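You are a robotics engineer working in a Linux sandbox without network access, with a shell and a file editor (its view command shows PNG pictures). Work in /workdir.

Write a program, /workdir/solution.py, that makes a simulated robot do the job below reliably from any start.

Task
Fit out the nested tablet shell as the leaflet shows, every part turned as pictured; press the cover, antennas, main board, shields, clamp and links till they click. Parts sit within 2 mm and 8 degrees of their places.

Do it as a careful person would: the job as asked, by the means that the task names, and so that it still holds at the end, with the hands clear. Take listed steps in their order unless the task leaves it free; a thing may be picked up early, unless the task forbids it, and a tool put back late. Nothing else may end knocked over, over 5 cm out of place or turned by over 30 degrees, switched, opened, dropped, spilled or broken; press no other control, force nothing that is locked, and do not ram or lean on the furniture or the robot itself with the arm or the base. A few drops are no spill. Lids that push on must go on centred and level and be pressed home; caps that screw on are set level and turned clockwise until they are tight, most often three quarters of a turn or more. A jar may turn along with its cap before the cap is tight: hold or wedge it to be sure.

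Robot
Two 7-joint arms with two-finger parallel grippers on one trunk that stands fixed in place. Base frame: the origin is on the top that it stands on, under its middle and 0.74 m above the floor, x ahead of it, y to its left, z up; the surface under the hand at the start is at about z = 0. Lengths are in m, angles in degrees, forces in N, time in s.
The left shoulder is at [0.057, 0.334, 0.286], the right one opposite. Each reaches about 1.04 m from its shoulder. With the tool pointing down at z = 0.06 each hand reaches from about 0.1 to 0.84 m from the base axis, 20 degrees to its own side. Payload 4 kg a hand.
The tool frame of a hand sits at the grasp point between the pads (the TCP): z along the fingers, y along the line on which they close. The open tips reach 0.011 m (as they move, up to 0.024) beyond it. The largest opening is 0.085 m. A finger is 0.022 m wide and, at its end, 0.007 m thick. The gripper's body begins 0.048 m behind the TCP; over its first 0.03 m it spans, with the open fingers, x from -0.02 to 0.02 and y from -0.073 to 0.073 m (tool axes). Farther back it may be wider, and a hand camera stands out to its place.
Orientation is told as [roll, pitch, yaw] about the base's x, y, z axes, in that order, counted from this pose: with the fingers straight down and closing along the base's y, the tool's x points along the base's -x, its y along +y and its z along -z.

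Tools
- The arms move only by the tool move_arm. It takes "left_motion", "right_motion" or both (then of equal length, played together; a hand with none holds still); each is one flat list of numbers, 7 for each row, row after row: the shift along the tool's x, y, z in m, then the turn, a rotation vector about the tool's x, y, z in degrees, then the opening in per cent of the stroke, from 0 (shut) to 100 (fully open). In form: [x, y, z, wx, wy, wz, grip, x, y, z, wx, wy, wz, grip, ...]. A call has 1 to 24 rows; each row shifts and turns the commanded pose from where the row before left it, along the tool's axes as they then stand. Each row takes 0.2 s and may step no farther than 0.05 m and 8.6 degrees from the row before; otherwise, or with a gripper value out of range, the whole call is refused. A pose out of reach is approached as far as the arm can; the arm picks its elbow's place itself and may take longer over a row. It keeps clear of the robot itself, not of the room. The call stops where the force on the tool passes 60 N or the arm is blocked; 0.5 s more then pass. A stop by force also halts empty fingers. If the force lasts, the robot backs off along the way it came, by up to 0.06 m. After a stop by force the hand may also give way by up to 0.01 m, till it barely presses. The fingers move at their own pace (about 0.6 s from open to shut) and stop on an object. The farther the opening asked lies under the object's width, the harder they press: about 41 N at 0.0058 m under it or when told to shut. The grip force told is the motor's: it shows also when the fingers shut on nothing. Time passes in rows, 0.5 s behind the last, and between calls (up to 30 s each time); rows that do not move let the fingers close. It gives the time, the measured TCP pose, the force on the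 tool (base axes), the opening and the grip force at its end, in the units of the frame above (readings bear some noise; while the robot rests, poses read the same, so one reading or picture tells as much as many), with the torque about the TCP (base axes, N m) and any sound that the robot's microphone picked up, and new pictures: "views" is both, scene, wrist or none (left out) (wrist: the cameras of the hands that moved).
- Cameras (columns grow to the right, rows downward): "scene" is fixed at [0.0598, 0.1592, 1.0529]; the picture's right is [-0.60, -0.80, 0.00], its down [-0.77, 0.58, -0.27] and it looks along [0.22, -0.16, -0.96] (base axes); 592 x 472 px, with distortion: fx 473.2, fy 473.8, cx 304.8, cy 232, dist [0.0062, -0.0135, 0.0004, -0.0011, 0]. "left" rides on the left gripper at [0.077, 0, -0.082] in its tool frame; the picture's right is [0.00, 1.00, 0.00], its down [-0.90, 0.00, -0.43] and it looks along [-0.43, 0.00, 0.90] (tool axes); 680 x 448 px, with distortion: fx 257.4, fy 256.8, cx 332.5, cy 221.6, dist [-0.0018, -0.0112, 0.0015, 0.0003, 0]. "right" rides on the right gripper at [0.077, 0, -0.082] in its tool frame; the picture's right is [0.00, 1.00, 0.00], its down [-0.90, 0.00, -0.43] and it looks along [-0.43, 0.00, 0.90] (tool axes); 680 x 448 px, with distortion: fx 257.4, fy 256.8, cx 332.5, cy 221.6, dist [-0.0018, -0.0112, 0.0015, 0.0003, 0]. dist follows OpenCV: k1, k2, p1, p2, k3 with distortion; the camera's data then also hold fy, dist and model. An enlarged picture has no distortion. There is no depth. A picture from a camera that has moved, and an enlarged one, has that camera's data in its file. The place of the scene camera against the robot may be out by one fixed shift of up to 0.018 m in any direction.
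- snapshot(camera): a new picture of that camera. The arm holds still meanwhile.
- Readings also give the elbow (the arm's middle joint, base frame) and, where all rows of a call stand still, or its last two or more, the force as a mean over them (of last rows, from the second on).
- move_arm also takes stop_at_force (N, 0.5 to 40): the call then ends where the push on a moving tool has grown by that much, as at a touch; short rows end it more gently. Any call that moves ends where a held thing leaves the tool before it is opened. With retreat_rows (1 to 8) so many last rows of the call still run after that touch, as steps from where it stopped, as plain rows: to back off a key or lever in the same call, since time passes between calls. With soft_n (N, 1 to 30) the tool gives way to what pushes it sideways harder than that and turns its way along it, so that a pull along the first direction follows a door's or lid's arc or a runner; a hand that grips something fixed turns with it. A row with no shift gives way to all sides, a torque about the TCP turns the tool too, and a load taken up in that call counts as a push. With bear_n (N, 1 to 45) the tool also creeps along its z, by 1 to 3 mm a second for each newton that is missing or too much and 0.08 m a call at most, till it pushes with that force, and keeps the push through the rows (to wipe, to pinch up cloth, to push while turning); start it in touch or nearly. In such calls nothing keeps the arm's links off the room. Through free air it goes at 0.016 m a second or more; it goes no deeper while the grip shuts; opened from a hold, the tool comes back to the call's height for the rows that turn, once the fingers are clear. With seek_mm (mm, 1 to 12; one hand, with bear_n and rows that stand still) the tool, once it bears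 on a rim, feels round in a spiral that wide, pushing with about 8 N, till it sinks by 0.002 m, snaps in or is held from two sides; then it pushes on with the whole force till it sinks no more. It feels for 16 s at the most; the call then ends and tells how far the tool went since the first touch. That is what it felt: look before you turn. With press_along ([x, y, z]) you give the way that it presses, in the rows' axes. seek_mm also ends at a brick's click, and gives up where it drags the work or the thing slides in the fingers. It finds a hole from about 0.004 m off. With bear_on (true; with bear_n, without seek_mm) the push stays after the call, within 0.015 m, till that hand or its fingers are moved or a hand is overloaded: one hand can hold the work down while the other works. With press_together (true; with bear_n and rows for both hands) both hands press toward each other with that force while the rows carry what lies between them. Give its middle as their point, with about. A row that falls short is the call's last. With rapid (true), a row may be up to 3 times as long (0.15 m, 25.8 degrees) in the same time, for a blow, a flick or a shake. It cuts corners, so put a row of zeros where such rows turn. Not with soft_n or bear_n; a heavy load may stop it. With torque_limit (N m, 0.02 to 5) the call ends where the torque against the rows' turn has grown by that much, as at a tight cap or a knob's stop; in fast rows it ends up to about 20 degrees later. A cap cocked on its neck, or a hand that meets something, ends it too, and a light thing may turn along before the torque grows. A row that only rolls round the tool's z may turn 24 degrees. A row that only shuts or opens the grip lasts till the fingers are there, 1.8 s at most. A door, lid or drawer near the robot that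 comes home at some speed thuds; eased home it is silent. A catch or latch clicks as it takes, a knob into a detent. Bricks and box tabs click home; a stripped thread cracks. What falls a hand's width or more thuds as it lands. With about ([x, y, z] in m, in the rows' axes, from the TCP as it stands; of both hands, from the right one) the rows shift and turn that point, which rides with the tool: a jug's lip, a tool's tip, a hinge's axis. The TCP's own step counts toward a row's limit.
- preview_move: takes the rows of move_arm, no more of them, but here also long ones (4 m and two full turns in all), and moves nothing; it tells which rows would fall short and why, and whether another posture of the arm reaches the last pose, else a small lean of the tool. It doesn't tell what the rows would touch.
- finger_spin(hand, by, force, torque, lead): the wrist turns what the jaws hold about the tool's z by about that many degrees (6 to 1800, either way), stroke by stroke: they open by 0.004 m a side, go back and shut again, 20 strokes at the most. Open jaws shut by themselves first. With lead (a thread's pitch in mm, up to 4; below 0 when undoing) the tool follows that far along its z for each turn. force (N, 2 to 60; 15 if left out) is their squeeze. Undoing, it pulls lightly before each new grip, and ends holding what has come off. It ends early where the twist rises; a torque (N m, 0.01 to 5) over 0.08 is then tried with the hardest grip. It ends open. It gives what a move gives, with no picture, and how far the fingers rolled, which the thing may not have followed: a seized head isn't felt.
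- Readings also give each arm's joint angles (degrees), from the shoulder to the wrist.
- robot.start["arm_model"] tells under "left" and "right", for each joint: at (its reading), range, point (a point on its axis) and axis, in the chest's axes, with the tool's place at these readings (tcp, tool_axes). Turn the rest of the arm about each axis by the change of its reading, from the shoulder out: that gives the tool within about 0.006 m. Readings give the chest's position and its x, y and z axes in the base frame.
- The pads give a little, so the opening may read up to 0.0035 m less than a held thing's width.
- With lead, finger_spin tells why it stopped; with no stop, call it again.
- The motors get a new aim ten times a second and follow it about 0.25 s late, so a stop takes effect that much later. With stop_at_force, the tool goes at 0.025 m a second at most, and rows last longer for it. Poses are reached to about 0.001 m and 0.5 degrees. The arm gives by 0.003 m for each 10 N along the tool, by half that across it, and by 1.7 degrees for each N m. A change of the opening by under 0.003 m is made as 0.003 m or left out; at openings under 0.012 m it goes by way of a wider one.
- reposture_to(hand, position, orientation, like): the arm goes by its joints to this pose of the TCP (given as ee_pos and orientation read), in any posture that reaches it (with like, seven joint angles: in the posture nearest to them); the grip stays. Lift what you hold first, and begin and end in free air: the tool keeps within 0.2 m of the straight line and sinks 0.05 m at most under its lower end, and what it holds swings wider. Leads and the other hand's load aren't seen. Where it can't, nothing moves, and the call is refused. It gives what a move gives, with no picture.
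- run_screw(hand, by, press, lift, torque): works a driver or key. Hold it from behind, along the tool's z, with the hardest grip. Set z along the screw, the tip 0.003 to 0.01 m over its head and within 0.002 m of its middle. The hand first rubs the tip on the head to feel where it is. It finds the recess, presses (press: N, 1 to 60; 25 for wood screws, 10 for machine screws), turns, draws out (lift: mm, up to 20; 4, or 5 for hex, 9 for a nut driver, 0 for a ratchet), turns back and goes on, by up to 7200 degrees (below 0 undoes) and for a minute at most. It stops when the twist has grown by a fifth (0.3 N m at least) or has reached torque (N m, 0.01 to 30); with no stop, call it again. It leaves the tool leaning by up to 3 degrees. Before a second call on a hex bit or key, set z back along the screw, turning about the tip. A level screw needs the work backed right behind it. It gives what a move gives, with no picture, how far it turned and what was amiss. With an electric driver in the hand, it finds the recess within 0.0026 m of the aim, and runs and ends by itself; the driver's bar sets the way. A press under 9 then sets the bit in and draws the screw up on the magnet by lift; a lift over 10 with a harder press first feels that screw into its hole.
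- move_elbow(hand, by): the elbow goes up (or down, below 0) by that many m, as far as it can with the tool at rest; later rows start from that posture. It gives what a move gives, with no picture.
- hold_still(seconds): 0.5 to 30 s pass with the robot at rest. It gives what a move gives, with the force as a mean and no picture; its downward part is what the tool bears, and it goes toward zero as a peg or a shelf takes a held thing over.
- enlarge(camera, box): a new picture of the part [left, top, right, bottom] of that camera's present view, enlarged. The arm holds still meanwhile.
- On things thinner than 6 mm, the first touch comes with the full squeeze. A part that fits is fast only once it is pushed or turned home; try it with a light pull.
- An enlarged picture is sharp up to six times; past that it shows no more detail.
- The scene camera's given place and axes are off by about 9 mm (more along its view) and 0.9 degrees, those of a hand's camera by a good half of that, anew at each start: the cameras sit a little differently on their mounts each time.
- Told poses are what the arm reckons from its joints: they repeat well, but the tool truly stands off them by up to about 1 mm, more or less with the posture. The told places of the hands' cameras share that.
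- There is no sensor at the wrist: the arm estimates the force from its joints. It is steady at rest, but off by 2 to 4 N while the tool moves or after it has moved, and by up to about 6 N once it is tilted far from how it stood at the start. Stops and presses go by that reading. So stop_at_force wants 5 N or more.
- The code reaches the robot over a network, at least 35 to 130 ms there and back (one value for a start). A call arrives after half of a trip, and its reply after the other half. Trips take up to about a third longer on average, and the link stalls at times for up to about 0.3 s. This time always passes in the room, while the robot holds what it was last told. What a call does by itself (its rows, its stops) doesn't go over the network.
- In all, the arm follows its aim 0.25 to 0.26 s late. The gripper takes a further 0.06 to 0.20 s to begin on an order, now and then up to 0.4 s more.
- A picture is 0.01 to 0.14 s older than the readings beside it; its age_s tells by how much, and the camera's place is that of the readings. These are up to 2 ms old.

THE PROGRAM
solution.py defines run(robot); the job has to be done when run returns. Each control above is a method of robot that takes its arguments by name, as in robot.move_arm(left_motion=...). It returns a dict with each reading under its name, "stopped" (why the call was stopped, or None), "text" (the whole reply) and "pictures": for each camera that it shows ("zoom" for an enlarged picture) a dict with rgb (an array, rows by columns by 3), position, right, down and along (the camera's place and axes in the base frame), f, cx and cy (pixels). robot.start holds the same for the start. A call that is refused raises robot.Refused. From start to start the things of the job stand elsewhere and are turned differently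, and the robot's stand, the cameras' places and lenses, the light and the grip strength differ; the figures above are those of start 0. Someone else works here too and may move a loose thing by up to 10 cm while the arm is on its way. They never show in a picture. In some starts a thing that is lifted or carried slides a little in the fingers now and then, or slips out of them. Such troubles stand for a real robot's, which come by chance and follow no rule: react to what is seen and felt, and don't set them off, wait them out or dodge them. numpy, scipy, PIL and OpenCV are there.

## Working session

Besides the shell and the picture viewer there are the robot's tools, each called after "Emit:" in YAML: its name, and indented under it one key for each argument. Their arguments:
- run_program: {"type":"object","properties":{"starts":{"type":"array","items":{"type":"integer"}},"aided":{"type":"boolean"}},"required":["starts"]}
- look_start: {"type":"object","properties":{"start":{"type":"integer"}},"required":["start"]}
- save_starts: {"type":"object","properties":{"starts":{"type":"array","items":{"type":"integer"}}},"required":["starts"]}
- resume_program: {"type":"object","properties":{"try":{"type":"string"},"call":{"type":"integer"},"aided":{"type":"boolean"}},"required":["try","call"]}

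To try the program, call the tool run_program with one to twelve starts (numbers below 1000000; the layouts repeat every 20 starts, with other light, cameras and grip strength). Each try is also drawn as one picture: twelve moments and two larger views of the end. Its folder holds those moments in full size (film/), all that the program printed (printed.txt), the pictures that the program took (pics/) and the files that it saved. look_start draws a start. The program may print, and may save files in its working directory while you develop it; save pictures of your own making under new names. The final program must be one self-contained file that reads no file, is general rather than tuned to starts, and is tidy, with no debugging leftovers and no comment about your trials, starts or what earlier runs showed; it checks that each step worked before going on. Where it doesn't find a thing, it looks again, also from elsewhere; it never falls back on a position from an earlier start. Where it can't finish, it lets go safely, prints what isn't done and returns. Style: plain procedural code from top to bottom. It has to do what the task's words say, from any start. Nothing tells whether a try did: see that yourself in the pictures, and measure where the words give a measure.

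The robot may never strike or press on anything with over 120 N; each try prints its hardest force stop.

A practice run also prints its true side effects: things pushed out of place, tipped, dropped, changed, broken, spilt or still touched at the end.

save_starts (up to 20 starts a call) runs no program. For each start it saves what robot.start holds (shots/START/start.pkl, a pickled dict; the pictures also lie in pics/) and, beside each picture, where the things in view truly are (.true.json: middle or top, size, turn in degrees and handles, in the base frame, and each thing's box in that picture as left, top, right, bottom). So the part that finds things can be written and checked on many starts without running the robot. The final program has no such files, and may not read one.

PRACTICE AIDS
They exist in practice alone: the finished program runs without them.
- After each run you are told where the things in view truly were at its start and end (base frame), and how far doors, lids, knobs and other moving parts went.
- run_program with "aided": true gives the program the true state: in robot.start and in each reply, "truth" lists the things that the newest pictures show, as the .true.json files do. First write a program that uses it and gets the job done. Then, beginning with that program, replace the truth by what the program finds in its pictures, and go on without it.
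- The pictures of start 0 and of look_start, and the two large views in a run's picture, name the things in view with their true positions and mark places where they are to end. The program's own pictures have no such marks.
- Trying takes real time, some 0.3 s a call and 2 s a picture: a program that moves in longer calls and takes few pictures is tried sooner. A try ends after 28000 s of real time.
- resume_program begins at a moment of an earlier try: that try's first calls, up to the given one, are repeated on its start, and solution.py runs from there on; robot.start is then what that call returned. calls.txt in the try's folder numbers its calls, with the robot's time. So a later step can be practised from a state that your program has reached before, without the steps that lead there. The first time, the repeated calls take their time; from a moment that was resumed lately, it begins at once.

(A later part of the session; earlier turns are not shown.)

```bash
cd /workdir && cat src/d_plan.py
```

```text
# ---------------------------------------------------------------- the leaflet's steps

# A part's place in the shell's frame, the height of the brackets round it, the hand's yaw
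# against it (0 closes the fingers across the shell) and, if it clicks, where along it to press.
Seat = namedtuple("Seat", "kind x y level brackets closing press yaw", defaults=[None, 0])

SEATS = [
    Seat(CHARGING_BOARD, 102.5, 0, 0, 2.5, 0),
    Seat(COVER, 108.5, 0, 2.0, 0, 0, press=-2),
    Seat(SPEAKER, 90, 53, 0, 2.5, 90),
    Seat(SPEAKER, 90, -53, 0, 2.5, 90),
    Seat(MOTOR, 48, -62, 0, 2.5, 90),
    Seat(JACK, 48, 63, 0, 2.5, 90),
    Seat(KEYS, -16, 63, 0, 2.5, 90),
    Seat(FRONT_CAMERA, -96, -59, 0, 2.5, 90),
    Seat(REAR_CAMERA, -96, 59, 0, 2.5, 90),
    Seat(ANTENNA, -62, 59, 0, 2.5, 90, press=0),
    Seat(ANTENNA, -62, -59, 0, 2.5, 90, press=0),
    Seat(MAIN_BOARD, -73, 0, 1.5, 4.0, 90, press=0),
    Seat(LARGE_SHIELD, -76, 24, 2.7, 0, 0, press=0),
    Seat(SMALL_SHIELD, -76, -22, 2.7, 0, 0, press=0),
    Seat(CLAMP, -37, 0, 0.3, 2.5, 0, press=0),
    Seat(CELL, 19, 31, 0, 2.5, 0),
    Seat(CELL, 19, -31, 0, 2.5, 0),
    Seat(LINK, -38, 33, 3.0, 0, 0, press=-5),
    Seat(LINK, -38, -33, 3.0, 0, 0, press=-5),
]


def frame_of(seat):
    return level_frame(seat.x, seat.y, seat.level, seat.yaw)


# ---------------------------------------------------------------- planning, in the shell's frame

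# How a part is held: the hand's yaw against it and its lean, the fingertips' middle in the part's
# frame, the part's width there, and how far above its goal the fingers have to let it go.
Grip = namedtuple("Grip", "yaw lean tips width drop")
# One carry of a part by one hand.
Carry = namedtuple("Carry", "cost hand kind start goal grip")

TABLE_LEVEL, MAT_LEVEL, STAND_LEVEL = -FLOOR, 5 - FLOOR, 13 - FLOOR
PLATE_LEVEL, STOP_LEVEL, RIM_LEVEL = -2.0, 5.0, 8.0
BENCH_HALF, MAT_HALF, NEST_HALF, INNER_HALF = np.array([(600, 300), (121, 117), (133, 88), (115.4, 70.4)])
RIBBON_POSTS = [corners(5.5, 11) + [x, 0, 0] for x in (-81, -135)]
RELIEF_PITCH = 0.5
FINGER_WIDTH, FINGER_THICKNESS, PLAY = 22.0, 7.0, 6.0
# From so far above its tip on, a finger has a narrower back that makes it thicker.
BACK_HEIGHT, BACK_WIDTH, BACK_THICKNESS = 6.5, 15.0, 13.5
SHUT_TIPS = np.vstack([*plan_grid(FINGER_WIDTH / 2 + 1, FINGER_THICKNESS + 1, 1.0),
                       *plan_grid(BACK_WIDTH / 2, BACK_THICKNESS, 1.0) + UP * BACK_HEIGHT])
SAFE_BITE, DEEP_BITE = 3.4, 4.0
LEANS = (0, -10, 10, -15, 15, -20, 20, -25, 25, -30, -35)
TURNING_LEAN = 66.0
RESTING_COST = 4.0
BAYS = [seat for seat in SEATS if seat.kind is CELL]


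def shell_relief(fitted):
    """A map of how high the nest with its stops, the shell and the parts already in it stand over the shell's floor."""
    points = plan_grid(*NEST_HALF, RELIEF_PITCH)
    spread = np.abs(points[..., :2])
    outside, at_stops = (spread - INNER_HALF).max(-1), (spread.min(-1) < 13) | np.all(spread > [91, 46], -1)
    relief = np.select([outside <= 0, outside < 3.5, at_stops & (outside < 12)], [0.0, RIM_LEVEL, STOP_LEVEL], PLATE_LEVEL)
    for boss in BOSSES:
        relief[np.linalg.norm(points[..., :2] - boss[:2], axis=-1) < 3] = boss[2]
    for seat in SEATS:
        local = points - [seat.x, seat.y, 0]
        beyond = np.abs(local[..., :2]) - np.array(seat.kind.size[:2]) / 2
        arm = 5.2 if min(seat.kind.size[:2]) >= 20 else 3.0
        brackets = (beyond.min(-1) > -arm) & (np.abs(beyond.max(-1) - 1.1) < 0.8)
        relief = np.maximum(relief, seat.brackets * brackets)
        if seat in fitted:
            near = beyond.max(-1) < 0.1
            tops = np.array([mark.top for mark in seat.kind.marks] + [0])[topmost_marks(seat.kind, local[near] * 0.99)]
            relief[near] = np.maximum(relief[near], seat.level + tops)
    return relief


def relief_cells(points):
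    return np.rint((np.clip(points[..., :2], -BENCH_HALF, BENCH_HALF) + BENCH_HALF) / RELIEF_PITCH).astype(np.int32)


def bench_relief(job, current):
    """The shell's map with the bench round it: the mats, the stands and posts, and on them the parts whose turn has not come."""
    relief = np.pad(shell_relief(job.fitted), np.outer((BENCH_HALF - NEST_HALF)[::-1] / RELIEF_PITCH, [1, 1]).astype(int),
                    constant_values=TABLE_LEVEL)
    for mat in job.mats:
        cv2.fillConvexPoly(relief, relief_cells(outward(mat, corners(*MAT_HALF + 1))), MAT_LEVEL)
    for seat, stand in job.stands.items():
        length, width, height = seat.kind.size
        if seat in job.fitted or seat is current:
            length, width, height = length - 5, width - 5, 0
        cv2.fillConvexPoly(relief, relief_cells(outward(stand, corners(length / 2, width / 2))), STAND_LEVEL + height)
        for post in RIBBON_POSTS if seat.kind.ribbon else ():
            cv2.fillConvexPoly(relief, relief_cells(outward(stand, post)), STAND_LEVEL)
    return relief


def depth_in_ground(relief, frame, points):
    """How deep points of a frame lie in what is below them."""
    places = outward(frame, points)
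    cells = relief_cells(places)
    return relief[cells[..., 1], cells[..., 0]] - places[..., 2]


def finger_points(width):
    """Points all over the lower ends of the fingers, on their way from open to shut on a part of this width."""
    half = FINGER_WIDTH / 2 + 0.8
    rim = [(x, 0) for x in np.linspace(-half, half, 25)] + [(x, z) for x in (-half, half) for z in range(1, 12)]
    points = [(x, y, z) for x, z in rim for y in np.linspace(0.8, FINGER_THICKNESS + PLAY / 2 + 0.5, 11)]
    points += [(x, y, BACK_HEIGHT) for x in np.linspace(-BACK_WIDTH / 2, BACK_WIDTH / 2, 9)
               for y in np.linspace(FINGER_THICKNESS, BACK_THICKNESS + PLAY / 2, 6)]
    return np.array([(x, side * (width / 2 + y), z) for x, y, z in points for side in (-1, 1)])


def best_grip(kind, start, goal, yaw, lean, relief):
    """Slides the fingers along the part to where they get the deepest hold that fits at both ends; with its cost."""
    body, axes = kind.handle or kind.marks[0], turn("z", yaw)
    length, width = abs([2 * body.half_x, 2 * body.half_y, 0] @ axes[:, 0]), abs(kind.size @ axes[:, 1])
    middle = axes[:, 0] * ([body.x, body.y, 0] @ axes[:, 0])
    needed = min(SAFE_BITE, body.top + 1.2)
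    side = np.linspace(-0.5, 0.5, 41) * (2 if body.round else length - 1)
    shifts = np.arange(-round(length / 2 + 8), round(length / 2 + 8) + 0.1, 0.5)
    points = middle + (finger_points(width) @ turn("y", lean).T + np.outer(shifts, [1, 0, 0])[:, None]) @ axes.T
    at_start, at_goal = (depth_in_ground(relief, end, points).max(1) + 0.3 for end in (start, goal))
    along, sine, cosine = side - shifts[:, None], np.sin(np.radians(lean)), np.cos(np.radians(lean))
    outside = (np.abs(along) * cosine - FINGER_WIDTH / 2 + 1) / max(abs(sine), 0.01)
    underside = np.maximum(-along * sine / cosine, np.where(along * sine < 0, 100.0 * (outside > 0), outside))
    lowest = np.percentile(underside, min(100 * 5 / np.ptp(side), 50), axis=1)
    height = np.maximum(np.clip(at_goal, body.top - lowest - DEEP_BITE, body.top - lowest - needed), at_start)
    bite, drop = body.top - lowest - height, np.maximum(at_goal - height, 0)
    depths = np.clip(body.top - underside - height[:, None], 1e-6, 3)
    off_centre = np.abs(depths @ side / depths.sum(1))
    costs = (0.4 * (DEEP_BITE - bite) + 3 * np.maximum(needed - bite, 0) + 0.5 * drop + off_centre / 12
             + np.abs(shifts) / 100 + 100 * (bite < 0.5) + 100 * (drop > 4.8))
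    best = costs.argmin()
    tips = middle + axes[:, 0] * shifts[best] + UP * height[best]
    return costs[best], Grip(yaw, lean, tips, width, drop[best])


def gripping(hand, frame, grip):
    """The pose of the hand that holds a part at this frame of the base."""
    tips = compose(frame, tool_frame(Pose(grip.tips, grip.yaw, grip.lean)))
    return pose_of(tips._replace(origin=outward(tips, [0, 0, -tip_reach(hand, grip.width)])))


def strain(hand, frame, grip):
    """How awkward it is for a hand to hold a part at this frame; without end if it cannot."""
    pose = gripping(hand, compose(hand.shell, frame), grip)
    if not (within_reach(hand, pose) and abs(pose.roll) < 30 and min(LEANS) - 1 < pose.lean < max(LEANS) + 10):
        return np.inf
    return max(np.linalg.norm(wrist_from_shoulder(hand, pose)) - 620, 0) / 60 + abs(pose.roll) / 10


def carries(hands, kind, frame, goal, closings, relief):
    """The ways in which one hand can carry a part to a goal, cheapest first."""
    found = []
    starts = [compose(frame, level_frame(0, 0, 0, spin)) for spin in range(0, 360, kind.period or 30)]
    for hand in hands:
        for yaw in [closing + flip for closing in closings for flip in (0, 180)]:
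            kept = 0
            for lean in LEANS:
                rough = Grip(yaw, lean, np.zeros(3), 20.0, 0.0)
                if kept >= 3 or strain(hand, goal, rough) == np.inf:
                    continue
                ends = [unwound(hand, gripping(hand, compose(hand.shell, end), rough)).yaw for end in (*starts, goal)]
                swings = np.abs(np.array(ends[:-1]) - ends[-1]) / (30 if kind.ribbon else 200)
                swings += np.abs(np.array(ends[:-1]) - hand.pose.yaw) / 1000 + 0.4 * hand.parked
                efforts = swings + [strain(hand, start, rough) for start in starts]
                kept += efforts.min() < np.inf
                for number in np.argsort(efforts)[:1 if lean else 4]:
                    if efforts[number] < np.inf:
                        cost, grip = best_grip(kind, starts[number], goal, yaw, lean, relief)
                        cost += strain(hand, starts[number], grip) + strain(hand, goal, grip) + swings[number]
                        cost += abs(lean) / 8 + 2 * bool(lean and kind.skirt) + 2 * any(kind.slant)
                        found.append(Carry(cost, hand, kind, starts[number], goal, grip))
    return sorted((carry for carry in found if carry.cost < 50), key=lambda carry: carry.cost)


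def resting_places(job, seat, frame, relief):
    """Where a part can be put down, to take it anew: its own stand, and where a battery bay bears all its quarters."""
    kind = seat.kind
    if seat in job.stands and np.linalg.norm(job.stands[seat].origin - frame.origin) > 5:
        yield job.stands[seat]
    outline = plan_grid(kind.size[0] / 2 - 0.5, kind.size[1] / 2 - 0.5, 0.5)
    for bay in () if kind.ribbon else BAYS:
        for yaw in range(0, kind.period or 1, 45):
            ground = depth_in_ground(relief, level_frame(bay.x, bay.y, 0, yaw), outline)
            borne = outline[(ground > ground.max() - 0.1) & np.all(np.abs(outline[..., :2]) > 2, -1)]
            if len(np.unique(borne[:, :2] > 0, axis=0)) == 4:
                yield level_frame(bay.x, bay.y, ground.max(), yaw)


def bad_omen(carry, failed):
    """The added cost of a carry for being like one in which the fingers did not get hold of the part."""
    between = abs(wrap(yaw_of(carry.start) + carry.grip.yaw - yaw_of(failed.start) - failed.grip.yaw))
    same = between < 20 and carry.hand is failed.hand and carry.grip.lean == failed.grip.lean
    return 2.5 * (abs(wrap(between, 180)) < 20) + 2.0 * same


def slanted(kind, frame, closing, share):
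    """A tilted part as fingers meet it that close with only a share of its slope: the block round it, and that block's frame."""
    spin = turn("z", closing)[:, 0] * (1 - share) * pose_of(compose(frame, tool_frame(Pose(ORIGIN.origin, closing)))).roll
    box = np.vstack([corners(kind.size[0] / 2, kind.size[1] / 2, z) for z in (0, kind.marks[0].top)]) @ small_turn(spin).T
    low, high = box.min(0), box.max(0)
    slant = (*-(low + high)[:2] / 2, -low[2], *spin)
    return (kind._replace(size=(*(high - low)[:2], kind.size[2]), period=360, slant=slant),
            compose(frame, relative(nudged(ORIGIN, slant), ORIGIN)))


def routes(job, seat, kind, frame, closings):
    """First carries that bring a part toward its seat: straight there, or by way of a resting place."""
    hands, relief = job.hands, job.relief
    options = carries(hands, kind, frame, frame_of(seat), {seat.closing} & {*closings}, relief)
    if len(options) < 2 or options[0].cost > RESTING_COST or job.failed:
        for place in resting_places(job, seat, frame, relief):
            onward = carries(hands, seat.kind, place, frame_of(seat), [seat.closing], relief)
            if onward:
                options += [carry._replace(cost=carry.cost + onward[0].cost + RESTING_COST)
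                            for carry in carries(hands, kind, frame, place, closings, relief)]
    return options


def plan(job, seat, frame):
    """The ways to set out with a part, best first. One that leans on something may be held slanted, as it lies."""
    closings = [0, 90] if max(seat.kind.size) < 40 else [seat.closing]
    options = routes(job, seat, seat.kind, frame, closings)
    if tilt_of(frame) > 5 and (job.failed or all(carry.cost > RESTING_COST for carry in options)):
        for closing, share in product(closings, (0, 0.5)):
            options += routes(job, seat, *slanted(seat.kind, frame, closing, share), [closing])
    return sorted(options, key=lambda carry: carry.cost + sum(bad_omen(carry, failed) for failed in job.failed))


def on_table(kind, frame):
    return lowest_level(frame, kind.size) < TABLE_LEVEL + 2


def spot_on_top(kind, frame, relief):
    """A level frame on a part, near its middle, at which shut fingertips touch it and nothing beside it."""
    options = []
    for offset, yaw in product(plan_grid(6, 6, 2.0).reshape(-1, 3), yaw_of(frame) + np.array([0, 90, 45, 135])):
        spot = level_frame(*outward(frame, offset + UP * kind.size[2]), yaw)
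        options.append((np.linalg.norm(offset) + 10 * max(depth_in_ground(relief, spot, SHUT_TIPS).max() + 1, 0), spot))
    return min(options, key=lambda option: option[0])[1]


def spot_behind(kind, frame, goal, relief):
    """The level frame on the ground from which shut fingertips push a part to a goal, if they have room there."""
    x, y, _ = goal.origin - frame.origin
    way = level_frame(*frame.origin, np.degrees(np.arctan2(y, x)))
    top = inward(way, outward(frame, plan_grid(kind.size[0] / 2, kind.size[1] / 2, 1.0) + UP * kind.marks[0].top))
    back, _, height = min(top[np.abs(top[..., 1]) < FINGER_THICKNESS + 1], key=lambda point: point[0])
    spot = nudged(way, [back - FINGER_WIDTH / 2 - 2.5, 0, 0, 0, 0, 0])
    ground = depth_in_ground(relief, spot, SHUT_TIPS).max()
    return nudged(spot, [0, 0, ground, 0, 0, 0]) if ground < height - 0.5 else None


def roomier_place(job, seat, frame):
    """Where a part can be slid to, over level ground, so that the fingers get room round it; not a way that it has resisted."""
    kind, relief = seat.kind, job.relief
    start = at_level(levelled(frame), lowest_level(frame, kind.size))
    foot, surround = (plan_grid(kind.size[0] / 2 + margin, kind.size[1] / 2 + margin, 1.0) for margin in (0, 12))
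    grips, options = [Grip(seat.closing + flip, 0, ORIGIN.origin, 20.0, 0.0) for flip in (0, 180)], []
    for direction in range(0, 360, 15):
        in_way = np.sum(depth_in_ground(relief, start, foot) > 1.2)
        for distance in np.arange(2, 20 + 2 * max(kind.size), max(2, max(kind.size) / 12)):
            place = nudged(start, [*turn("z", direction)[:, 0] * distance, 0, 0, 0])
            before, in_way = in_way, np.sum(depth_in_ground(relief, place, foot) > 1.2)
            cost = np.minimum(np.abs(depth_in_ground(relief, place, surround)), 4).mean() + distance / 300
            cost += min(best_grip(kind, place, frame_of(seat), seat.closing, 0, relief)[0] / 8, 2)
            cost += min(2, *(strain(hand, place, grip) for hand in job.hands for grip in grips))
            cost += 2 * sum(np.linalg.norm(place.origin - goal.origin) < 0.7 * distance for goal in job.slides)
            cost += 4 * (on_table(kind, frame) and not spot_behind(kind, frame, place, relief))
            options.append((cost + 9 * (in_way > before) + 3 * (distance < 7), place))
            if in_way > before:
                break
    return min(options, key=lambda option: option[0])[1]


def swing_for(shape):
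    """How far a part is swung to turn it over: onto its side or, if it is too thin to stand, past the point where it falls."""
    return 90 if shape.size[2] >= 4 else 102


def turning_grip(shape):
    """The steeply leaning grip that stands a part on its side. Only the fingers' low corners hold the part,
    so far toward one edge that the other edge will come down to the ground with the fingers' other corners."""
    half, tip_edge = shape.size[0] / 2, turn("y", TURNING_LEAN)[:, 0] * FINGER_WIDTH
    overhang = tip_edge[0] + 0.5 + (tip_edge[2] + shape.size[2]) / np.tan(np.radians(swing_for(shape)))
    corner = np.array([0.8 if shape.marks[0].round else min(half - 1.8, overhang - half), 0, 0.3])
    return Grip(0, TURNING_LEAN, corner - tip_edge / 2, shape.size[1], 0.0)


def stood_up(shape, frame, grip):
    """Where a part from this frame is once the hand has swung it over, with its fingers on the ground."""
    axes = frame.axes @ turn("y", -swing_for(shape))
    tips = frame.origin + UP * np.sin(np.radians(swing_for(shape) - TURNING_LEAN)) * FINGER_WIDTH / 2
    return Frame(tips - axes @ grip.tips, axes)


def turner(hands, shape, place):
    """A hand that can stand up a part which lies at this frame of the shell, if any, and the frame from which it would."""
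    grip = turning_grip(shape)
    for hand in sorted(hands, key=lambda each: each.parked):
        park(hand)
    for hand, spin in product(hands, (0, 180)):
        start = compose(hand.shell, nudged(place, [0, 0, 0, 0, 0, spin]))
        flat, upright = (gripping(hand, frame, grip) for frame in (start, stood_up(shape, start, grip)))
        if can_follow(hand, [flat, raised(flat, 20), raised(upright, 20), upright]):
            return hand, start
    return None, None


def turning_seat(job, shape):
    """Where a tumbled part is turned over: in a battery bay, askew toward an arm that can lean there with some to spare."""
    for bay, yaw in product(BAYS[::-1], (-45, 45, -60, 60, -30, 30, -75, 75, -15, 15, 0)):
        seat = Seat(shape, bay.x, bay.y, CELL.size[2] * (bay in job.fitted), 0, 90, yaw=yaw)
        if all(turner(job.hands, shape, frame_of(seat._replace(yaw=yaw + off)))[0] for off in (-5, 5)):
            return seat
    raise Trouble(f"there is no place to turn the {shape.name} over")
```

```bash
cd /workdir && cat src/e_look.py src/f_handle.py
```

```text
# ---------------------------------------------------------------- looking for a part

LEAFLET_FOOT = 190.0
MAT_SQUARES = [(side * x, y) for side in (-1, 1) for x, y in ((225, -110), (400, -110), (400, 70), (225, 70))]
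BENCH_SQUARES = np.array([(x, y) for x in range(-400, 401, 200) for y in (-110, 80)])
# The levels at which a loose part may lie, and the colour round it there.
GROUNDS = ((STAND_LEVEL, MAT), (MAT_LEVEL, MAT), (TABLE_LEVEL, TABLE), (3.0, SHELL_GREY))


def overlook(hands, x, y, half, yaw):
    """A sharp picture, from as straight above as a hand gets, of a square of the bench; x, y and yaw are the shell's."""
    choices = [(hand, viewpoints(hand, outward(hand.shell, [x, y, 0]), yaw_of(hand.shell) + yaw, 1.9 * half, ahead=12))
               for hand in hands]
    choices = [(min(cost for cost, _ in options) + hand.parked, hand, options) for hand, options in choices if options]
    for _, hand, options in sorted(choices, key=lambda choice: choice[0]):
        try:
            take_turn(hand, hands)
            go_to_look(hand, options)
        except OutOfSight:
            continue
        square = [x, y, 0] + corners(half + 35, half + 35)
        return [(hand, close_view(hand, outward(hand.shell, square)), outward(hand.shell, [x, y, 0]), half)]
    return []


def survey(hands, squares, half, yaw):
    return [picture for x, y in squares for picture in overlook(hands, x, y, half, yaw)]


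def within(place, half):
    return np.all(np.abs(place.origin[:2]) < half)


def possible(place, level):
    """Whether a part can lie at this frame of the shell, on ground of this level: not on the leaflet, nor under the shell."""
    return place.origin[1] < LEAFLET_FOOT and (level >= 0 or not within(place, INNER_HALF))


def candidates(kind, pictures, grounds):
    """The likeliest frames of a part in these pictures, in the shell's frame, with their scores."""
    spots = [(score, frame, hand, view) for hand, view, middle, half in pictures for level, colour in grounds
             for score, frame in spot_parts(view, kind, level_frame(*middle + UP * (level - kind.skirt), 0), half + 20, colour, 3)
             if score > 0.2 and possible(relative(hand.shell, frame), level)]
    found = []
    for score, frame, hand, view in sorted(spots, key=lambda spot: -spot[0])[:12 * len(grounds)]:
        for guess in either_way(kind, frame):
            frame, support = fit_part(view, kind, guess, 2.0, 7.0)
            flaws = colour_miss(view, kind, frame) + vagueness([view], kind, frame)
            found.append((1.5 * score + 0.7 * support - 2 * flaws, relative(hand.shell, frame)))
    return found


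def overlap(kind, frame, other_kind, other_frame):
    """Whether, seen from above, the middle of one of two parts lies in the other."""
    return any(np.all(np.abs(inward(levelled(outer), inner.origin)[:2]) < np.array(size[:2]) / 2 + 3)
               for size, outer, inner in ((kind.size, frame, other_frame), (other_kind.size, other_frame, frame)))


def find_mat(pictures, side):
    """The frame of the light blue mat on one side of the shell; of each spot the dullest picture counts, for the glare."""
    grid = plan_grid(330, 330, 2.0) + [side * 330, -20, MAT_LEVEL]
    layers = [sample(view, outward(hand.shell, grid)) for hand, view, _, _ in pictures]
    blue = np.min([np.where(inside, colours[..., 2], np.inf) for colours, inside in layers], axis=0)
    return spot_rectangle(np.where(blue < np.inf, blue, TABLE[2]), grid, MAT_HALF, {0: 1.0, 12: 0.0}, 1.0)[1]


def find_stands(job):
    """Looks over both mats and notes where the part for each seat lies. Big parts are told first, as small ones show in them.
    Of two like parts the nearer one gets the earlier seat, so that it is not carried over the other."""
    pictures = survey(job.hands, MAT_SQUARES, 100, 0)
    job.mats = [find_mat(pictures, side) for side in (-1, 1)]
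    found = [(score + kind.size[0] * kind.size[1] / 4000, kind, frame) for kind in dict.fromkeys(seat.kind for seat in SEATS)
             for score, frame in candidates(kind, pictures, GROUNDS[:1]) if score > 0.2]
    parts = []
    for _, kind, frame in sorted(found, key=lambda candidate: -candidate[0]):
        wanted = sum(seat.kind is kind for seat in SEATS) > sum(other is kind for other, _ in parts)
        if wanted and not any(overlap(kind, frame, *part) for part in parts):
            parts.append((kind, frame))
    for kind, frame in sorted(parts, key=lambda part: np.linalg.norm(part[1].origin)):
        job.stands[next(seat for seat in SEATS if seat.kind is kind and seat not in job.stands)] = frame


def depths_under(kind, place, relief):
    """How deep the points of a part's foot would lie in what is known to be at this frame of the shell."""
    return depth_in_ground(relief, place, plan_grid(kind.size[0] / 2 - 1, kind.size[1] / 2 - 1, 1.0))


def search(job, seat, last):
    """Where a part may be, in any posture: close to where it was last, farther round that, and then anywhere on the bench.
    A match counts less where something else is known to lie, and for each look that was taken there in vain."""
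    rounds = [(BENCH_SQUARES, 100, 270), (BENCH_SQUARES + [60, -60], 100, 90), (BENCH_SQUARES - [60, -60], 100, 180)]
    if last is not None:
        rounds[:0] = [([last[:2]], 60, 0), (last[:2] + corners(70, 70)[:, :2], 70, 90)]
    twins, tried = [frame_of(other) for other in job.fitted if other.kind is seat.kind], []

    def near(frame, others):
        return sum(np.linalg.norm((frame.origin - other.origin)[:2]) < min(seat.kind.size[:2]) * 0.7 for other in others)

    for squares, half, yaw in rounds:
        pictures, found = survey(job.hands, squares, half, yaw), []
        for number, shape in enumerate(postures(seat.kind)):
            for score, frame in candidates(shape, pictures, GROUNDS[min(number, 1):]):
                taken = np.median(depths_under(shape, frame, job.relief)) > min(3.5, 1 - frame.origin[2])
                found.append((score - 0.2 * number - 0.5 * taken - 0.3 * near(frame, tried), frame))
        earlier = len(tried)
        for score, frame in sorted(found, key=lambda candidate: -candidate[0]):
            if score > 0.35 and len(tried) - earlier <= min(len(squares), 3) and not near(frame, twins + tried[earlier:]):
                tried.append(frame)
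                yield frame


# ---------------------------------------------------------------- measuring a part

def view_of(hand, kind, frame, margin):
    outline = corners(kind.size[0] / 2 + margin, kind.size[1] / 2 + margin, kind.size[2])
    return close_view(hand, outward(frame, outline))


def triangulate(views, kind, frames):
    """Slides a part's frame in each of two pictures along its line of sight, to where the two come nearest."""
    tops = np.array([outward(frame, UP * kind.size[2]) for frame in frames])
    sights = tops - [view.camera.origin for view in views]
    shares = np.linalg.lstsq(sights.T * [1, -1], tops[1] - tops[0], rcond=None)[0]
    return [frame._replace(origin=frame.origin + share * sight) for frame, share, sight in zip(frames, shares, sights)]


def fit_in_both(views, kind, guesses, shift, angle, tilt=4.0):
    """How well two pictures bear out the part, and its frame in space."""
    frames = triangulate(views, kind, [fit_part(view, kind, guess, shift, angle)[0] for view, guess in zip(views, guesses)])
    frame = frames[0]._replace(origin=(frames[0].origin + frames[1].origin) / 2)
    offsets = [np.clip(frame.origin - seen.origin, -0.8, 0.8) for seen in frames]
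    views = [SimpleNamespace(**{**vars(view), "camera": view.camera._replace(origin=view.camera.origin + offset)})
             for view, offset in zip(views, offsets)]
    for _ in range(2):
        frame, support = settle_on_edges(views, kind, frame, (2, 2, 2, tilt, tilt, 3))
    return support - 2 * max(min(colour_miss(view, kind, frame) for view in views) - 0.25, 0), frame


def fits_from(views, kind, frame, shift, angle):
    """A fit from this frame on, and further ones as long as it is promising and still tilts over."""
    for _ in range(5):
        before, (support, frame) = frame, fit_in_both(views, kind, [frame, frame], shift, angle)
        yield support, frame
        if support < 0.42 or tilt_of(relative(before, frame)) < 1:
            break
        shift, angle = 2.0, 3.0


def plane_of_print(views, kind, guess):
    """The frame near a guess, at any height and tilt, on whose top two pictures show the same print."""
    def print_in(view, points):
        grey = np.log(sample(view, outward(top, points))[0].mean(-1) + 20)
        return cv2.GaussianBlur(grey, (0, 0), 1.5) - cv2.GaussianBlur(grey, (0, 0), 8)

    def by_cell(values):
        return cv2.resize(values, (9, 9), interpolation=cv2.INTER_AREA).reshape(81, -1)

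    top = levelled(nudged(guess, [0, 0, kind.size[2], 0, 0, 0]))
    grid, eye = plan_grid(0.35 * kind.size[0], 0.35 * kind.size[1], 0.25), inward(top, views[0].camera.origin)
    rays, heights = (eye - grid) / eye[2], np.arange(-30, 30.1, 0.4)
    first, others = print_in(views[0], grid), (print_in(views[1], grid + height * rays) for height in heights)
    likeness = np.hstack([by_cell(first * other) / (by_cell(first ** 2 + other ** 2) + 1e-4) for other in others])
    tilts, levels = plan_grid(40, 40, 2.0).reshape(-1, 3), np.arange(-12, 12.1, 0.6)
    normals = small_turn(tilts)[..., 2]
    scores = sum(np.interp((np.outer(levels, normals[:, 2]) - normals @ point) / (normals @ ray), heights, row)
                 for point, ray, row in zip(by_cell(grid), by_cell(rays), likeness))
    level, tilt = np.unravel_index(scores.argmax(), scores.shape)
    return nudged(nudged(top, [0, 0, levels[level], *tilts[tilt]]), [0, 0, -kind.size[2], 0, 0, 0])


def fits_near(views, kind, guess):
    """Fits of a part: first as it is thought to lie, then anywhere near there at any height, turn and tilt."""
    def spot(view, middle):
        return max((spot_parts(view, kind, middle, 16, colour, 1)[0] for colour in (MAT, TABLE, SHELL_GREY)),
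                   key=lambda found: found[0])[1]

    yield from fits_from(views, kind, guess, 5.0, 9.0)
    if max(kind.size) > 50:
        for frame in either_way(kind, spot(views[0], plane_of_print(views, kind, guess))):
            yield from fits_from(views, kind, frame, 4.0, 7.0)
    spots = [spot(view, level_frame(*guess.origin, 0)) for view in views]
    top = np.mean([outward(frame, UP * kind.size[2]) for frame in triangulate(views, kind, spots)], axis=0)
    for tilt, count in ((0, 1), (12, 6), (26, 10), (40, 12)):
        for flat, direction in product(either_way(kind, spots[0]), np.arange(count) * 360 / count):
            axes = small_turn(turn("z", direction) @ [tilt, 0, 0]) @ flat.axes
            yield from fits_from(views, kind, Frame(top - axes @ UP * kind.size[2], axes), 2.0, 6.0 + tilt / 5)


def on_stand(kind, place):
    return abs(place.origin[2] + kind.skirt - STAND_LEVEL) < 1.8 and tilt_of(place) < 5 and not within(place, NEST_HALF)


def implausibility(kind, place, relief):
    """What speaks against a part at this frame of the shell: it would be sunk into something, or hang in the air."""
    depths = depths_under(kind, place, relief)
    return 0.15 * max(np.percentile(depths, 80) - kind.skirt - 1.5, 0) + 0.04 * max(-depths.max() - 3, 0)


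def recognise(views, kind, guess, shell, relief):
    """The first of a part's postures that two pictures bear out near the guess, and its frame there."""
    for shape in postures(kind):
        best = (0.67, None, None)
        for support, frame in fits_near(views, shape, guess):
            score, place = support - 2 * vagueness(views, shape, frame), relative(shell, frame)
            if shape is not kind:
                score -= implausibility(shape, place, relief) + on_stand(shape, place)
            elif support < 0.85 and not on_stand(kind, place):
                score -= implausibility(kind, place, relief)
            best = max(best, (score, support, frame), key=lambda fit: fit[0])
            if best[0] > 0.85:
                break
        if best[1]:
            return shape, come_to_rest(views, shape, shell, *best[1:])
    raise Missing(f"the {kind.name} is not there")


def come_to_rest(views, kind, shell, support, frame):
    """The frame without the tilt and height that are only the pictures' error."""
    flat = level_frame(*(outward(frame, UP * kind.size[2]) - UP * kind.size[2]), yaw_of(frame))
    flat_support, flat = fit_in_both(views, kind, [flat, flat], 2.0, 4.0, tilt=0.0)
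    if flat_support < support - 0.12 or tilt_of(frame) > 12:
        return frame
    in_shell = within(relative(shell, flat), INNER_HALF)
    levels = FLOOR + np.array([0.0] if in_shell else [STAND_LEVEL - kind.skirt, MAT_LEVEL, TABLE_LEVEL])
    level = levels[np.abs(levels - flat.origin[2]).argmin()]
    return at_level(levelled(flat), level if abs(level - flat.origin[2]) < 1.8 else flat.origin[2])


def look_twice(hand, kind, guess, yaw):
    """Close pictures of a part from two sides."""
    options = viewpoints(hand, guess.origin, yaw, CLEAR_HEIGHT + max(kind.size) / 2)
    go_to_look(hand, options)
    first = view_of(hand, kind, guess, 16)

    def parallax(pose):
        sights = guess.origin - [first.camera.origin, outward(tool_frame(pose), hand.mount.origin)]
        return np.linalg.norm(np.subtract(*(sights / sights[:, 2:])))

    go_to_look(hand, [(cost + abs(unwound(hand, pose).yaw - hand.pose.yaw) / 30 + 60 * max(0.38 - parallax(pose), 0), pose)
                      for cost, pose in options if parallax(pose) > 0.2])
    return [first, view_of(hand, kind, guess, 16)]


def examine(hand, kind, guess, yaw, relief):
    """A part's posture and its frame in the base."""
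    return recognise(look_twice(hand, kind, guess, yaw), kind, guess, hand.shell, relief)


def confirm(hand, kind, frame):
    """Looks at the part once more from between the open fingers."""
    seen, support = fit_part(view_of(hand, kind, frame, 8), kind, frame, 2.5, 2.0)
    if support < 0.4:
        raise Missing(f"the {kind.name} is no longer there")
    return seen._replace(origin=(seen.origin + frame.origin) / 2)


def sight_shell(hand):
    """The shell's frame as the camera finds it from here, which takes out the arm's error in this posture."""
    view = close_view(hand, outward(hand.shell, corners(125, 78)))
    numbers, rays = find_bosses(view, hand.shell, 3.0)

    def misses(change):
        found = boss_misses(view.camera, nudged(hand.shell, change), numbers, rays).ravel() / 0.06
        return np.concatenate([found, change / [1, 1, 0.4, 0.08, 0.08, 0.2]])

    if not len(numbers):
        return hand.shell
    return nudged(hand.shell, least_squares(misses, np.zeros(6), loss="soft_l1", f_scale=2.0).x)

# ---------------------------------------------------------------- taking, setting down and pressing

CARRY_LEVEL, RIBBON_CARRY_LEVEL = 34.0, 95.0
HARDEST_PRESS = 53.0


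def holds(hand, grip):
    return hand.squeeze > 5 and grip.width - 3.6 < hand.gap < grip.width + 1.5


def carrying(hand, kind, frame, grip):
    """The pose that holds a part over this frame, just high enough to clear everything on the bench."""
    level = RIBBON_CARRY_LEVEL if kind.ribbon else CARRY_LEVEL
    return gripping(hand, at_level(frame, level + frame.origin[2] - lowest_level(frame, kind.size)), grip)


def poised(hand, frame, grip, distance):
    return gripping(hand, nudged(frame, [0, 0, distance, 0, 0, 0]), grip)


def held_frame(hand, grip):
    return compose(hand.tool, relative(tool_frame(gripping(hand, ORIGIN, grip)), ORIGIN))


def take(hand, kind, frame, grip):
    """Grips a part and lifts it; gives the grip as it came out."""
    hand.opening = grip.width + PLAY
    travel(hand, poised(hand, frame, grip, 12))
    frame = confirm(hand, kind, frame)
    go(hand, poised(hand, frame, grip, 7), step=4, across=0.6, upward=0.8)
    move(hand, poised(hand, frame, grip, -0.2), step=2)
    miss = (hand.tool.origin - gripping(hand, frame, grip).position) @ frame.axes @ turn("z", grip.yaw)
    if miss[2] > 2.2:
        raise Trouble(f"the fingers do not get down beside the {kind.name}")
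    grip = grip._replace(tips=grip.tips + turn("z", grip.yaw) @ (miss * [1, 0, 1]))
    set_opening(hand, grip.width - 5)
    if not holds(hand, grip):
        raise Trouble(f"the fingers did not close on the {kind.name}")
    go(hand, carrying(hand, kind, frame, grip), step=6)
    return grip


def check_hold(hand, kind, grip):
    """The grip as the camera sees it. The fingers keep a part centred and square, but it may slide along them;
    one that seems to have come toward the camera may as well have sunk, which does no harm."""
    view = view_of(hand, kind, held_frame(hand, grip), 6)
    along = turn("z", grip.yaw)[:, 0]
    shifts = np.arange(-5, 5.1, 0.25)
    supports = [edge_support(view, kind, held_frame(hand, grip._replace(tips=grip.tips + along * shift))) for shift in shifts]
    best = np.argmax(supports - 0.1 * (np.abs(shifts) > 0.8))
    if not holds(hand, grip) or supports[best] < 0.25:
        raise Trouble(f"the {kind.name} has slipped in the fingers")
    return grip._replace(tips=grip.tips + along * (shifts[best] if shifts[best] < -1.6 else min(shifts[best] / 2, 0.5)))


def set_down(hand, kind, goal, grip):
    """Carries the held part to a frame of the shell, lowers it till it or the fingers touch, and lets go."""
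    frame = compose(hand.shell, goal)
    go(hand, carrying(hand, kind, frame, grip), step=18)
    go(hand, gripping(hand, at_level(frame, FLOOR + 12), grip), step=6)
    grip = check_hold(hand, kind, grip)
    frame = at_level(levelled(compose(sight_shell(hand), goal)), frame.origin[2] + grip.drop)
    pose = gripping(hand, frame, grip)
    for height in (3.5, 5.5, 5.5):
        go(hand, raised(pose, height), step=3, across=0.3, upward=0.8)
        move(hand, raised(pose, -1.5), step=1.2)
        miss = hand.tool.origin - pose.position
        if miss[2] < 0.7 or np.abs(miss[:2]).max() < 0.55:
            break
    move(hand, at_height(pose, hand.tool.origin[2]))
    set_opening(hand, grip.width + PLAY)
    go(hand, raised(pose, 22), step=6)


def let_go(hand):
    """Lowers whatever the fingers still hold onto what lies below, opens them and rises."""
    if hand.squeeze > 5 and hand.gap > 2:
        move(hand, at_height(hand.pose, tip_reach(hand, hand.gap)), step=3, stop_at_force=6)
        set_opening(hand, min(hand.gap + PLAY, STROKE))
    move(hand, at_height(hand.pose, max(hand.pose.position[2], CLEAR_HEIGHT)), step=8)


def bear_down(hand, touch, depths):
    """Pushes straight down, ever harder, till something clicks; gives how far over this pose the fingers stop."""
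    at_rest, slack = hand.force, np.zeros(3)
    for depth in depths:
        stopped = move(hand, touch._replace(position=touch.position - UP * depth + slack), step=1.5)
        if hand.clicked or stopped or np.linalg.norm(hand.force) > HARDEST_PRESS:
            break
        slack += (hand.force - at_rest) * [0.2, 0.2, 0]
    proud = hand.tool.origin[2] - touch.position[2]
    move(hand, raised(touch, 1), step=4)
    move(hand, raised(touch, 22), step=5)
    return proud


def touches(hands, point, yaw):
    """The hands and poses that put shut fingertips on a point of the shell's frame, along this yaw; easiest first.
    A leaning hand touches with the low edge of its tips, so it may as well stand crosswise."""
    options = []
    for hand, lean, turned in product(hands, (0, -12, -20, -28), (0, 90, 180, 270)):
        tip = [FINGER_WIDTH / 2 * -np.sign(lean), 0, tip_reach(hand, 0)]
        pose = Pose(outward(hand.shell, point), yaw_of(hand.shell) + yaw + turned, lean)
        pose = pose._replace(position=outward(tool_frame(pose), np.negative(tip)))
        if within_reach(hand, pose) and (turned % 180 == 0 or lean <= -20):
            swing = abs(unwound(hand, pose).yaw - hand.pose.yaw)
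            options.append((hand.parked - lean / 6 + across_body(hand, pose) / 10 + swing / 400, hand, pose))
    return [option[1:] for option in sorted(options, key=lambda option: option[0])]


def hover(hands, point, yaw):
    """Brings shut fingertips just over a point of the shell's frame; gives the hand and the pose at which they touch it."""
    for hand, touch in touches(hands, point, yaw):
        take_turn(hand, hands)
        if can_follow(hand, [touch]):
            hand.opening = 0.0
            travel(hand, raised(touch, 12))
            go(hand, raised(touch, 4), step=4, across=0.7, upward=0.5)
            return hand, touch
    raise Trouble("no hand gets there")


def press(hands, seat):
    """Presses on a part with shut fingers, till it clicks if it is to; tells whether it went home."""
    length, width, height = seat.kind.size
    spot = [seat.x + (seat.press or 0), np.clip(seat.y, -61, 61), seat.level + height]
    hand, touch = hover(hands, spot, 0 if length >= width else 90)
    if seat.press is None:
        return bear_down(hand, touch, [2.5]) < 1.0
    return bear_down(hand, touch, [4, 7, 10, 13, *range(16, 36, 2)]) < 0.4 or any(each.clicked for each in hands)


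def drag(hands, kind, frame, goal, relief):
    """Slides a part from one frame of the shell to another with the shut fingertips: under a light push on its top
    or, on the table, which holds it faster than they do, from behind."""
    behind = on_table(kind, frame) and spot_behind(kind, frame, goal, relief)
    spot = behind or spot_on_top(kind, frame, relief)
    hand, touch = hover(hands, spot.origin, yaw_of(spot))
    for depth in range(2, 10):
        move(hand, raised(touch, -depth), step=2)
        if hand.tool.origin[2] > hand.pose.position[2] + 1.4:
            break
    middle, angle = outward(hand.shell, frame.origin), turn_from(kind, frame, goal)
    shift = (outward(hand.shell, goal.origin) - middle) * [1, 1, 0]
    if behind:
        move(hand, at_height(hand.pose, hand.tool.origin[2] - 0.2))
        shift *= 1 + 3 / np.linalg.norm(shift)
    end = middle + turn("z", angle) @ (hand.pose.position - middle) + shift
    move(hand, hand.pose._replace(position=end, yaw=hand.pose.yaw + angle), step=2, stop_at_force=12)
    move(hand, raised(hand.pose, 24), step=5)


def stand_up(hands, shape, place):
    """Stands a part that lies upside down on its side; gives a level frame under it, with x the way its top faces."""
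    hand, start = turner(hands, shape, place)
    if not hand:
        raise Trouble(f"no hand can turn the {shape.name} over")
    grip = take(hand, shape, start, turning_grip(shape))
    goal = stood_up(shape, start, grip)
    pose = gripping(hand, goal, grip)
    go(hand, raised(pose, 20), step=6)
    move(hand, pose, step=2)
    set_opening(hand, grip.width + PLAY)
    go(hand, raised(pose, 25), step=6)
    middle = outward(goal, UP * shape.size[2] / 2)
    return relative(hand.shell, level_frame(*middle[:2], start.origin[2], yaw_of(start)))


def turn_over(hands, shape, place):
    """Stands a tumbled part on its side, unless it stands so, and tips it over with shut fingertips that rise as they push."""
    if shape.size[0] > shape.size[2]:
        place = stand_up(hands, shape, place)
    thickness, height = sorted(shape.size[::2])
    hand, touch = hover(hands, outward(place, [thickness / 2 + 5 + FINGER_WIDTH / 2, 0, height - 6.7]), yaw_of(place))
    move(hand, touch, step=2)
    move(hand, touch._replace(position=touch.position + compose(hand.shell, place).axes @ [-22, 0, 9.6]), step=2)
    move(hand, raised(hand.pose, 24), step=5)
    return place
```

```bash
cd /workdir && cat src/g_run.py; cat mk.sh; cat last.sh; cat lg2.sh; cat sh.sh
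```

```text
# ---------------------------------------------------------------- the job

TRIES = 30


def misplacement(kind, frame, goal):
    """How far the worst corner of a part lies from where it belongs, seen from above."""
    error = level_frame(*inward(goal, frame.origin)[:2], 0, turn_from(kind, goal, frame))
    outline = corners(kind.size[0] / 2, kind.size[1] / 2)
    return np.abs(outward(error, outline) - outline).max()


def choose_carry(job, seat, place):
    """The cheapest carry that an arm can follow, if any; its hand has the bench to itself afterwards."""
    for carry in plan(job, seat, place)[:12]:
        hand = carry.hand
        take_turn(hand, job.hands)
        start, goal = (gripping(hand, compose(hand.shell, end), carry.grip) for end in (carry.start, carry.goal))
        if can_follow(hand, [start, raised(start, 20), raised(goal, 20), goal]):
            return carry
    return None


def look_at(job, seat, place):
    """Examines a part, if it can with the hand that will take it; gives that hand, its posture and its frame in the shell."""
    kind = seat.kind
    lookers = [(hand, hand.pose.yaw) for hand in sorted(job.hands, key=lambda hand: hand.parked)]
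    carry = misplacement(kind, place, frame_of(seat)) > 4 and choose_carry(job, seat, place)
    if carry:
        lookers.insert(0, (carry.hand, yaw_of(compose(carry.hand.shell, carry.start)) + carry.grip.yaw))
    for hand, yaw in lookers:
        try:
            take_turn(hand, job.hands)
            shape, frame = examine(hand, kind, compose(hand.shell, place), yaw, job.relief)
        except OutOfSight:
            continue
        place = relative(hand.shell, frame)
        if any(twin.kind is kind and misplacement(kind, place, frame_of(twin)) < 2.5 and place.origin[2] < twin.level + 2.5
               for twin in job.fitted):
            raise Missing(f"that {kind.name} is the one that is fitted already")
        if on_stand(shape, place):
            note_stand(job, seat, place)
        return hand, *(side_up(job, shape, place) if kind is KEYS else (shape, place))
    raise Missing(f"no camera gets over the {kind.name}")


def side_up(job, shape, place):
    """The posture and frame of the keys, which look alike from above and below. They tumble about their long side,
    so they are upside down if they point the other way than they should after all the turns that the hands gave them."""
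    along = yaw_of(place) + 90 * (shape is not KEYS)
    swing = 0 if job.heading is None else wrap(along - job.heading)
    if shape is KEYS and abs(swing) < 110:
        job.heading = along
        return shape, place
    job.heading = along + 180 * (abs(swing) > 90)
    return (postures(KEYS)[1], nudged(place, [0, 0, 0, 0, 0, 90])) if shape is KEYS else (shape, place)


def note_stand(job, seat, place):
    """Notes the stand that a part lies on; whatever else was taken to lie there lies elsewhere."""
    former = job.stands.pop(seat, None)
    for other, stand in list(job.stands.items()):
        if other not in job.fitted and overlap(seat.kind, place, other.kind, stand):
            del job.stands[other]
            if other.kind is seat.kind and former:
                job.stands[other] = former
    job.stands[seat] = place
    job.relief = bench_relief(job, seat)


def carry_on(job, seat, looker, carry):
    """Carries a part that has just been examined; gives the frame at which it was let go."""
    hand, start = carry.hand, compose(carry.hand.shell, carry.start)
    job.failed.append(carry)
    if hand is not looker:
        guess = nudged(start, carry.kind.slant)
        shape, seen = examine(hand, seat.kind, guess, yaw_of(start) + carry.grip.yaw, job.relief)
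        if shape.size != seat.kind.size or misplacement(shape, seen, guess) > 12:
            raise Trouble(f"the two cameras disagree on the {shape.name}")
        start = compose(aligned(shape, seen, guess), relative(guess, start))
    grip = take(hand, carry.kind, start, carry.grip)
    job.failed.clear()
    try:
        set_down(hand, carry.kind, carry.goal, grip)
    finally:
        if job.heading is not None:
            job.heading += hand.pose.yaw - yaw_of(start) - grip.yaw
    return carry.goal


def in_seat(hand, seat, place):
    """Whether a part that the hand has just looked at lies in its seat."""
    if misplacement(seat.kind, place, frame_of(seat)) > 4:
        return False
    return misplacement(seat.kind, relative(sight_shell(hand), compose(hand.shell, place)), frame_of(seat)) < 1.6


def bring_nearer(job, seat, hand, place):
    """Slides a part into a seat that is close by, or carries it, or else makes room for the fingers; gives its new frame."""
    kind, goal = seat.kind, frame_of(seat)
    if misplacement(kind, place, goal) < 9 and job.attempts["slide"] < 2:
        job.attempts["slide"] += 1
    elif carry := len(job.failed) < 3 and choose_carry(job, seat, place):
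        goal = carry_on(job, seat, hand, carry)
        job.attempts.clear()
        return goal
    else:
        goal = roomier_place(job, seat, place)
        job.slides.append(goal)
        job.failed.clear()
    drag(job.hands, kind, place, goal, job.relief)
    return goal


def advance(job, seat, hand, shape, place):
    """Takes the next step with a part that the hand has just examined; gives where it lies then, or None once it is home."""
    if shape is not seat.kind:
        shape = shape._replace(period=min(shape.period, 180))
        bay = turning_seat(job, shape)
        if misplacement(shape, place, frame_of(bay)) > 4:
            place = bring_nearer(job, bay, hand, place)
        if misplacement(shape, place, frame_of(bay)) > 4:
            return place
        return turn_over(job.hands, shape, aligned(shape, levelled(place), frame_of(bay)))
    if in_seat(hand, seat, place) and job.attempts["press"] <= job.attempts["slide"]:
        job.attempts["press"] += 1
        return None if press(job.hands, seat) else frame_of(seat)
    return bring_nearer(job, seat, hand, place)


def fit_one(job, seat, place):
    """Finds a part, from this place on, brings it into its seat and presses it home, trying anew after each mishap.
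    Tells whether all went smoothly."""
    places = search(job, seat, place and place.origin)
    job.relief, job.failed, job.slides, job.attempts, job.heading = bench_relief(job, seat), [], [], Counter(), None
    for hand in job.hands:
        hand.clicked = False
    smooth = True
    for _ in range(TRIES):
        try:
            place = place or next(places, None)
            if place is None:
                break
            place = advance(job, seat, *look_at(job, seat, place))
            if place is None:
                job.fitted.append(seat)
                return smooth
            places = search(job, seat, place.origin)
        except Missing as trouble:
            print(f"{trouble}; looking elsewhere")
            place, smooth, job.heading = None, False, None if smooth else job.heading
        except Trouble as trouble:
            print(f"{trouble}; trying again")
            hand = min(job.hands, key=lambda each: each.parked)
            place, places, smooth = None, search(job, seat, inward(hand.shell, hand.tool.origin)), False
            let_go(hand)
    raise Trouble(f"the {seat.kind.name} could not be fitted")


def lies_on(upper, lower):
    apart = np.abs([upper.x - lower.x, upper.y - lower.y])
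    return upper.level > lower.level and np.all(2 * apart < np.add(upper.kind.size, lower.kind.size)[:2])


def recheck(job):
    """Makes sure that the earlier parts which merely lie in their brackets, with nothing on them, are still there."""
    for seat in job.fitted[:-1]:
        if seat.press is None and not any(lies_on(other, seat) for other in job.fitted):
            job.fitted.remove(seat)
            fit_one(job, seat, frame_of(seat))


def run(robot):
    hands = [make_hand(robot, name) for name in ("left", "right")]
    job = SimpleNamespace(hands=hands, mats=[], stands={}, fitted=[],
                          relief=None, failed=[], slides=[], attempts=Counter(), heading=None)
    try:
        find_shell(hands)
        find_stands(job)
        for seat in SEATS:
            if not fit_one(job, seat, job.stands.get(seat)) or seat is SEATS[-1]:
                recheck(job)
        print("All parts are fitted.")
    except (Trouble, robot.Refused) as trouble:
        print(f"Stopped: {trouble}. Not done:", ", ".join(seat.kind.name for seat in SEATS if seat not in job.fitted))
    for hand in sorted(hands, key=lambda each: each.parked):
        try:
            let_go(hand)
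            park(hand)
        except (Trouble, robot.Refused) as trouble:
            print(f"The {hand.name} hand stays where it is: {trouble}")
#!/bin/bash
# mk.sh "python args for dev_run"
cat src/*.py devlib.py > solution.py
printf '\ndef run(robot):\n    dev_run(robot,%s)\n' "$1" >> solution.py
python3 -c "import ast;ast.parse(open('solution.py').read())"
#!/bin/bash
# last.sh RUN: montage of the last enlarged picture of each start
f=""; for d in runs/$1_start*; do n=$(ls $d/pics | grep zoom.png | sort -n | tail -1); f="$f $d/pics/$n"; done
python3 mont.py v/last.jpg 3 ${2:-0.9} $f
#!/bin/bash
python3 lg.py "$@" | sed 's/ [0-9]*:[lr]\(-\?[0-9]\+\)\?\b//g; s/DEV DROP at /D/g; s/GAVE UP could not be fitted/GAVEUP/g; s/what looks like is something else/else/g; s/do not get down beside /notdown/g; s/did not close on /noclose/g; s/the \(left\|right\) hand did not get through (something holds it back)/heldback/g; s/the \(left\|right\) hand did not get through (stopped in[^>]*/stopped/g; s/\.\]/]/g; s/\. / /g; s/held thing left the tool/SLIP/g' | tr -s ' \n' | grep -v '^ *$' | grep -v '^ *[0-9]*: [lr][-0-9]* <D0.[0-9]*> [lr][-0-9]* ok *$' | cut -c1-${W:-230}
#!/bin/bash
# sh.sh RUN_START STEP [maxlines]: log of one step
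awk -v n=$2 '/^=====/{on=($2==n)} on' runs/$1*/log.txt | grep -v "stops so far: 1'\]\|^STATE\|TRUTH" | sed 's/; the commanded pose is now the measured one//; s/  */ /g' | cut -c1-${4:-150} | head -${3:-30}
```

```bash
cd /workdir && cat src/*.py > solution.py && python3 -c "import ast;ast.parse(open('solution.py').read())" && python3 -m pyflakes solution.py 2>/dev/null; wc -l solution.py; rm -rf bak_src_057; cp -r src bak_src_057; du -sh runs; df -h /workdir | tail -1
```

```text
1853 solution.py
30G	runs
/dev/vda        252G   32G   50G  39% /
```

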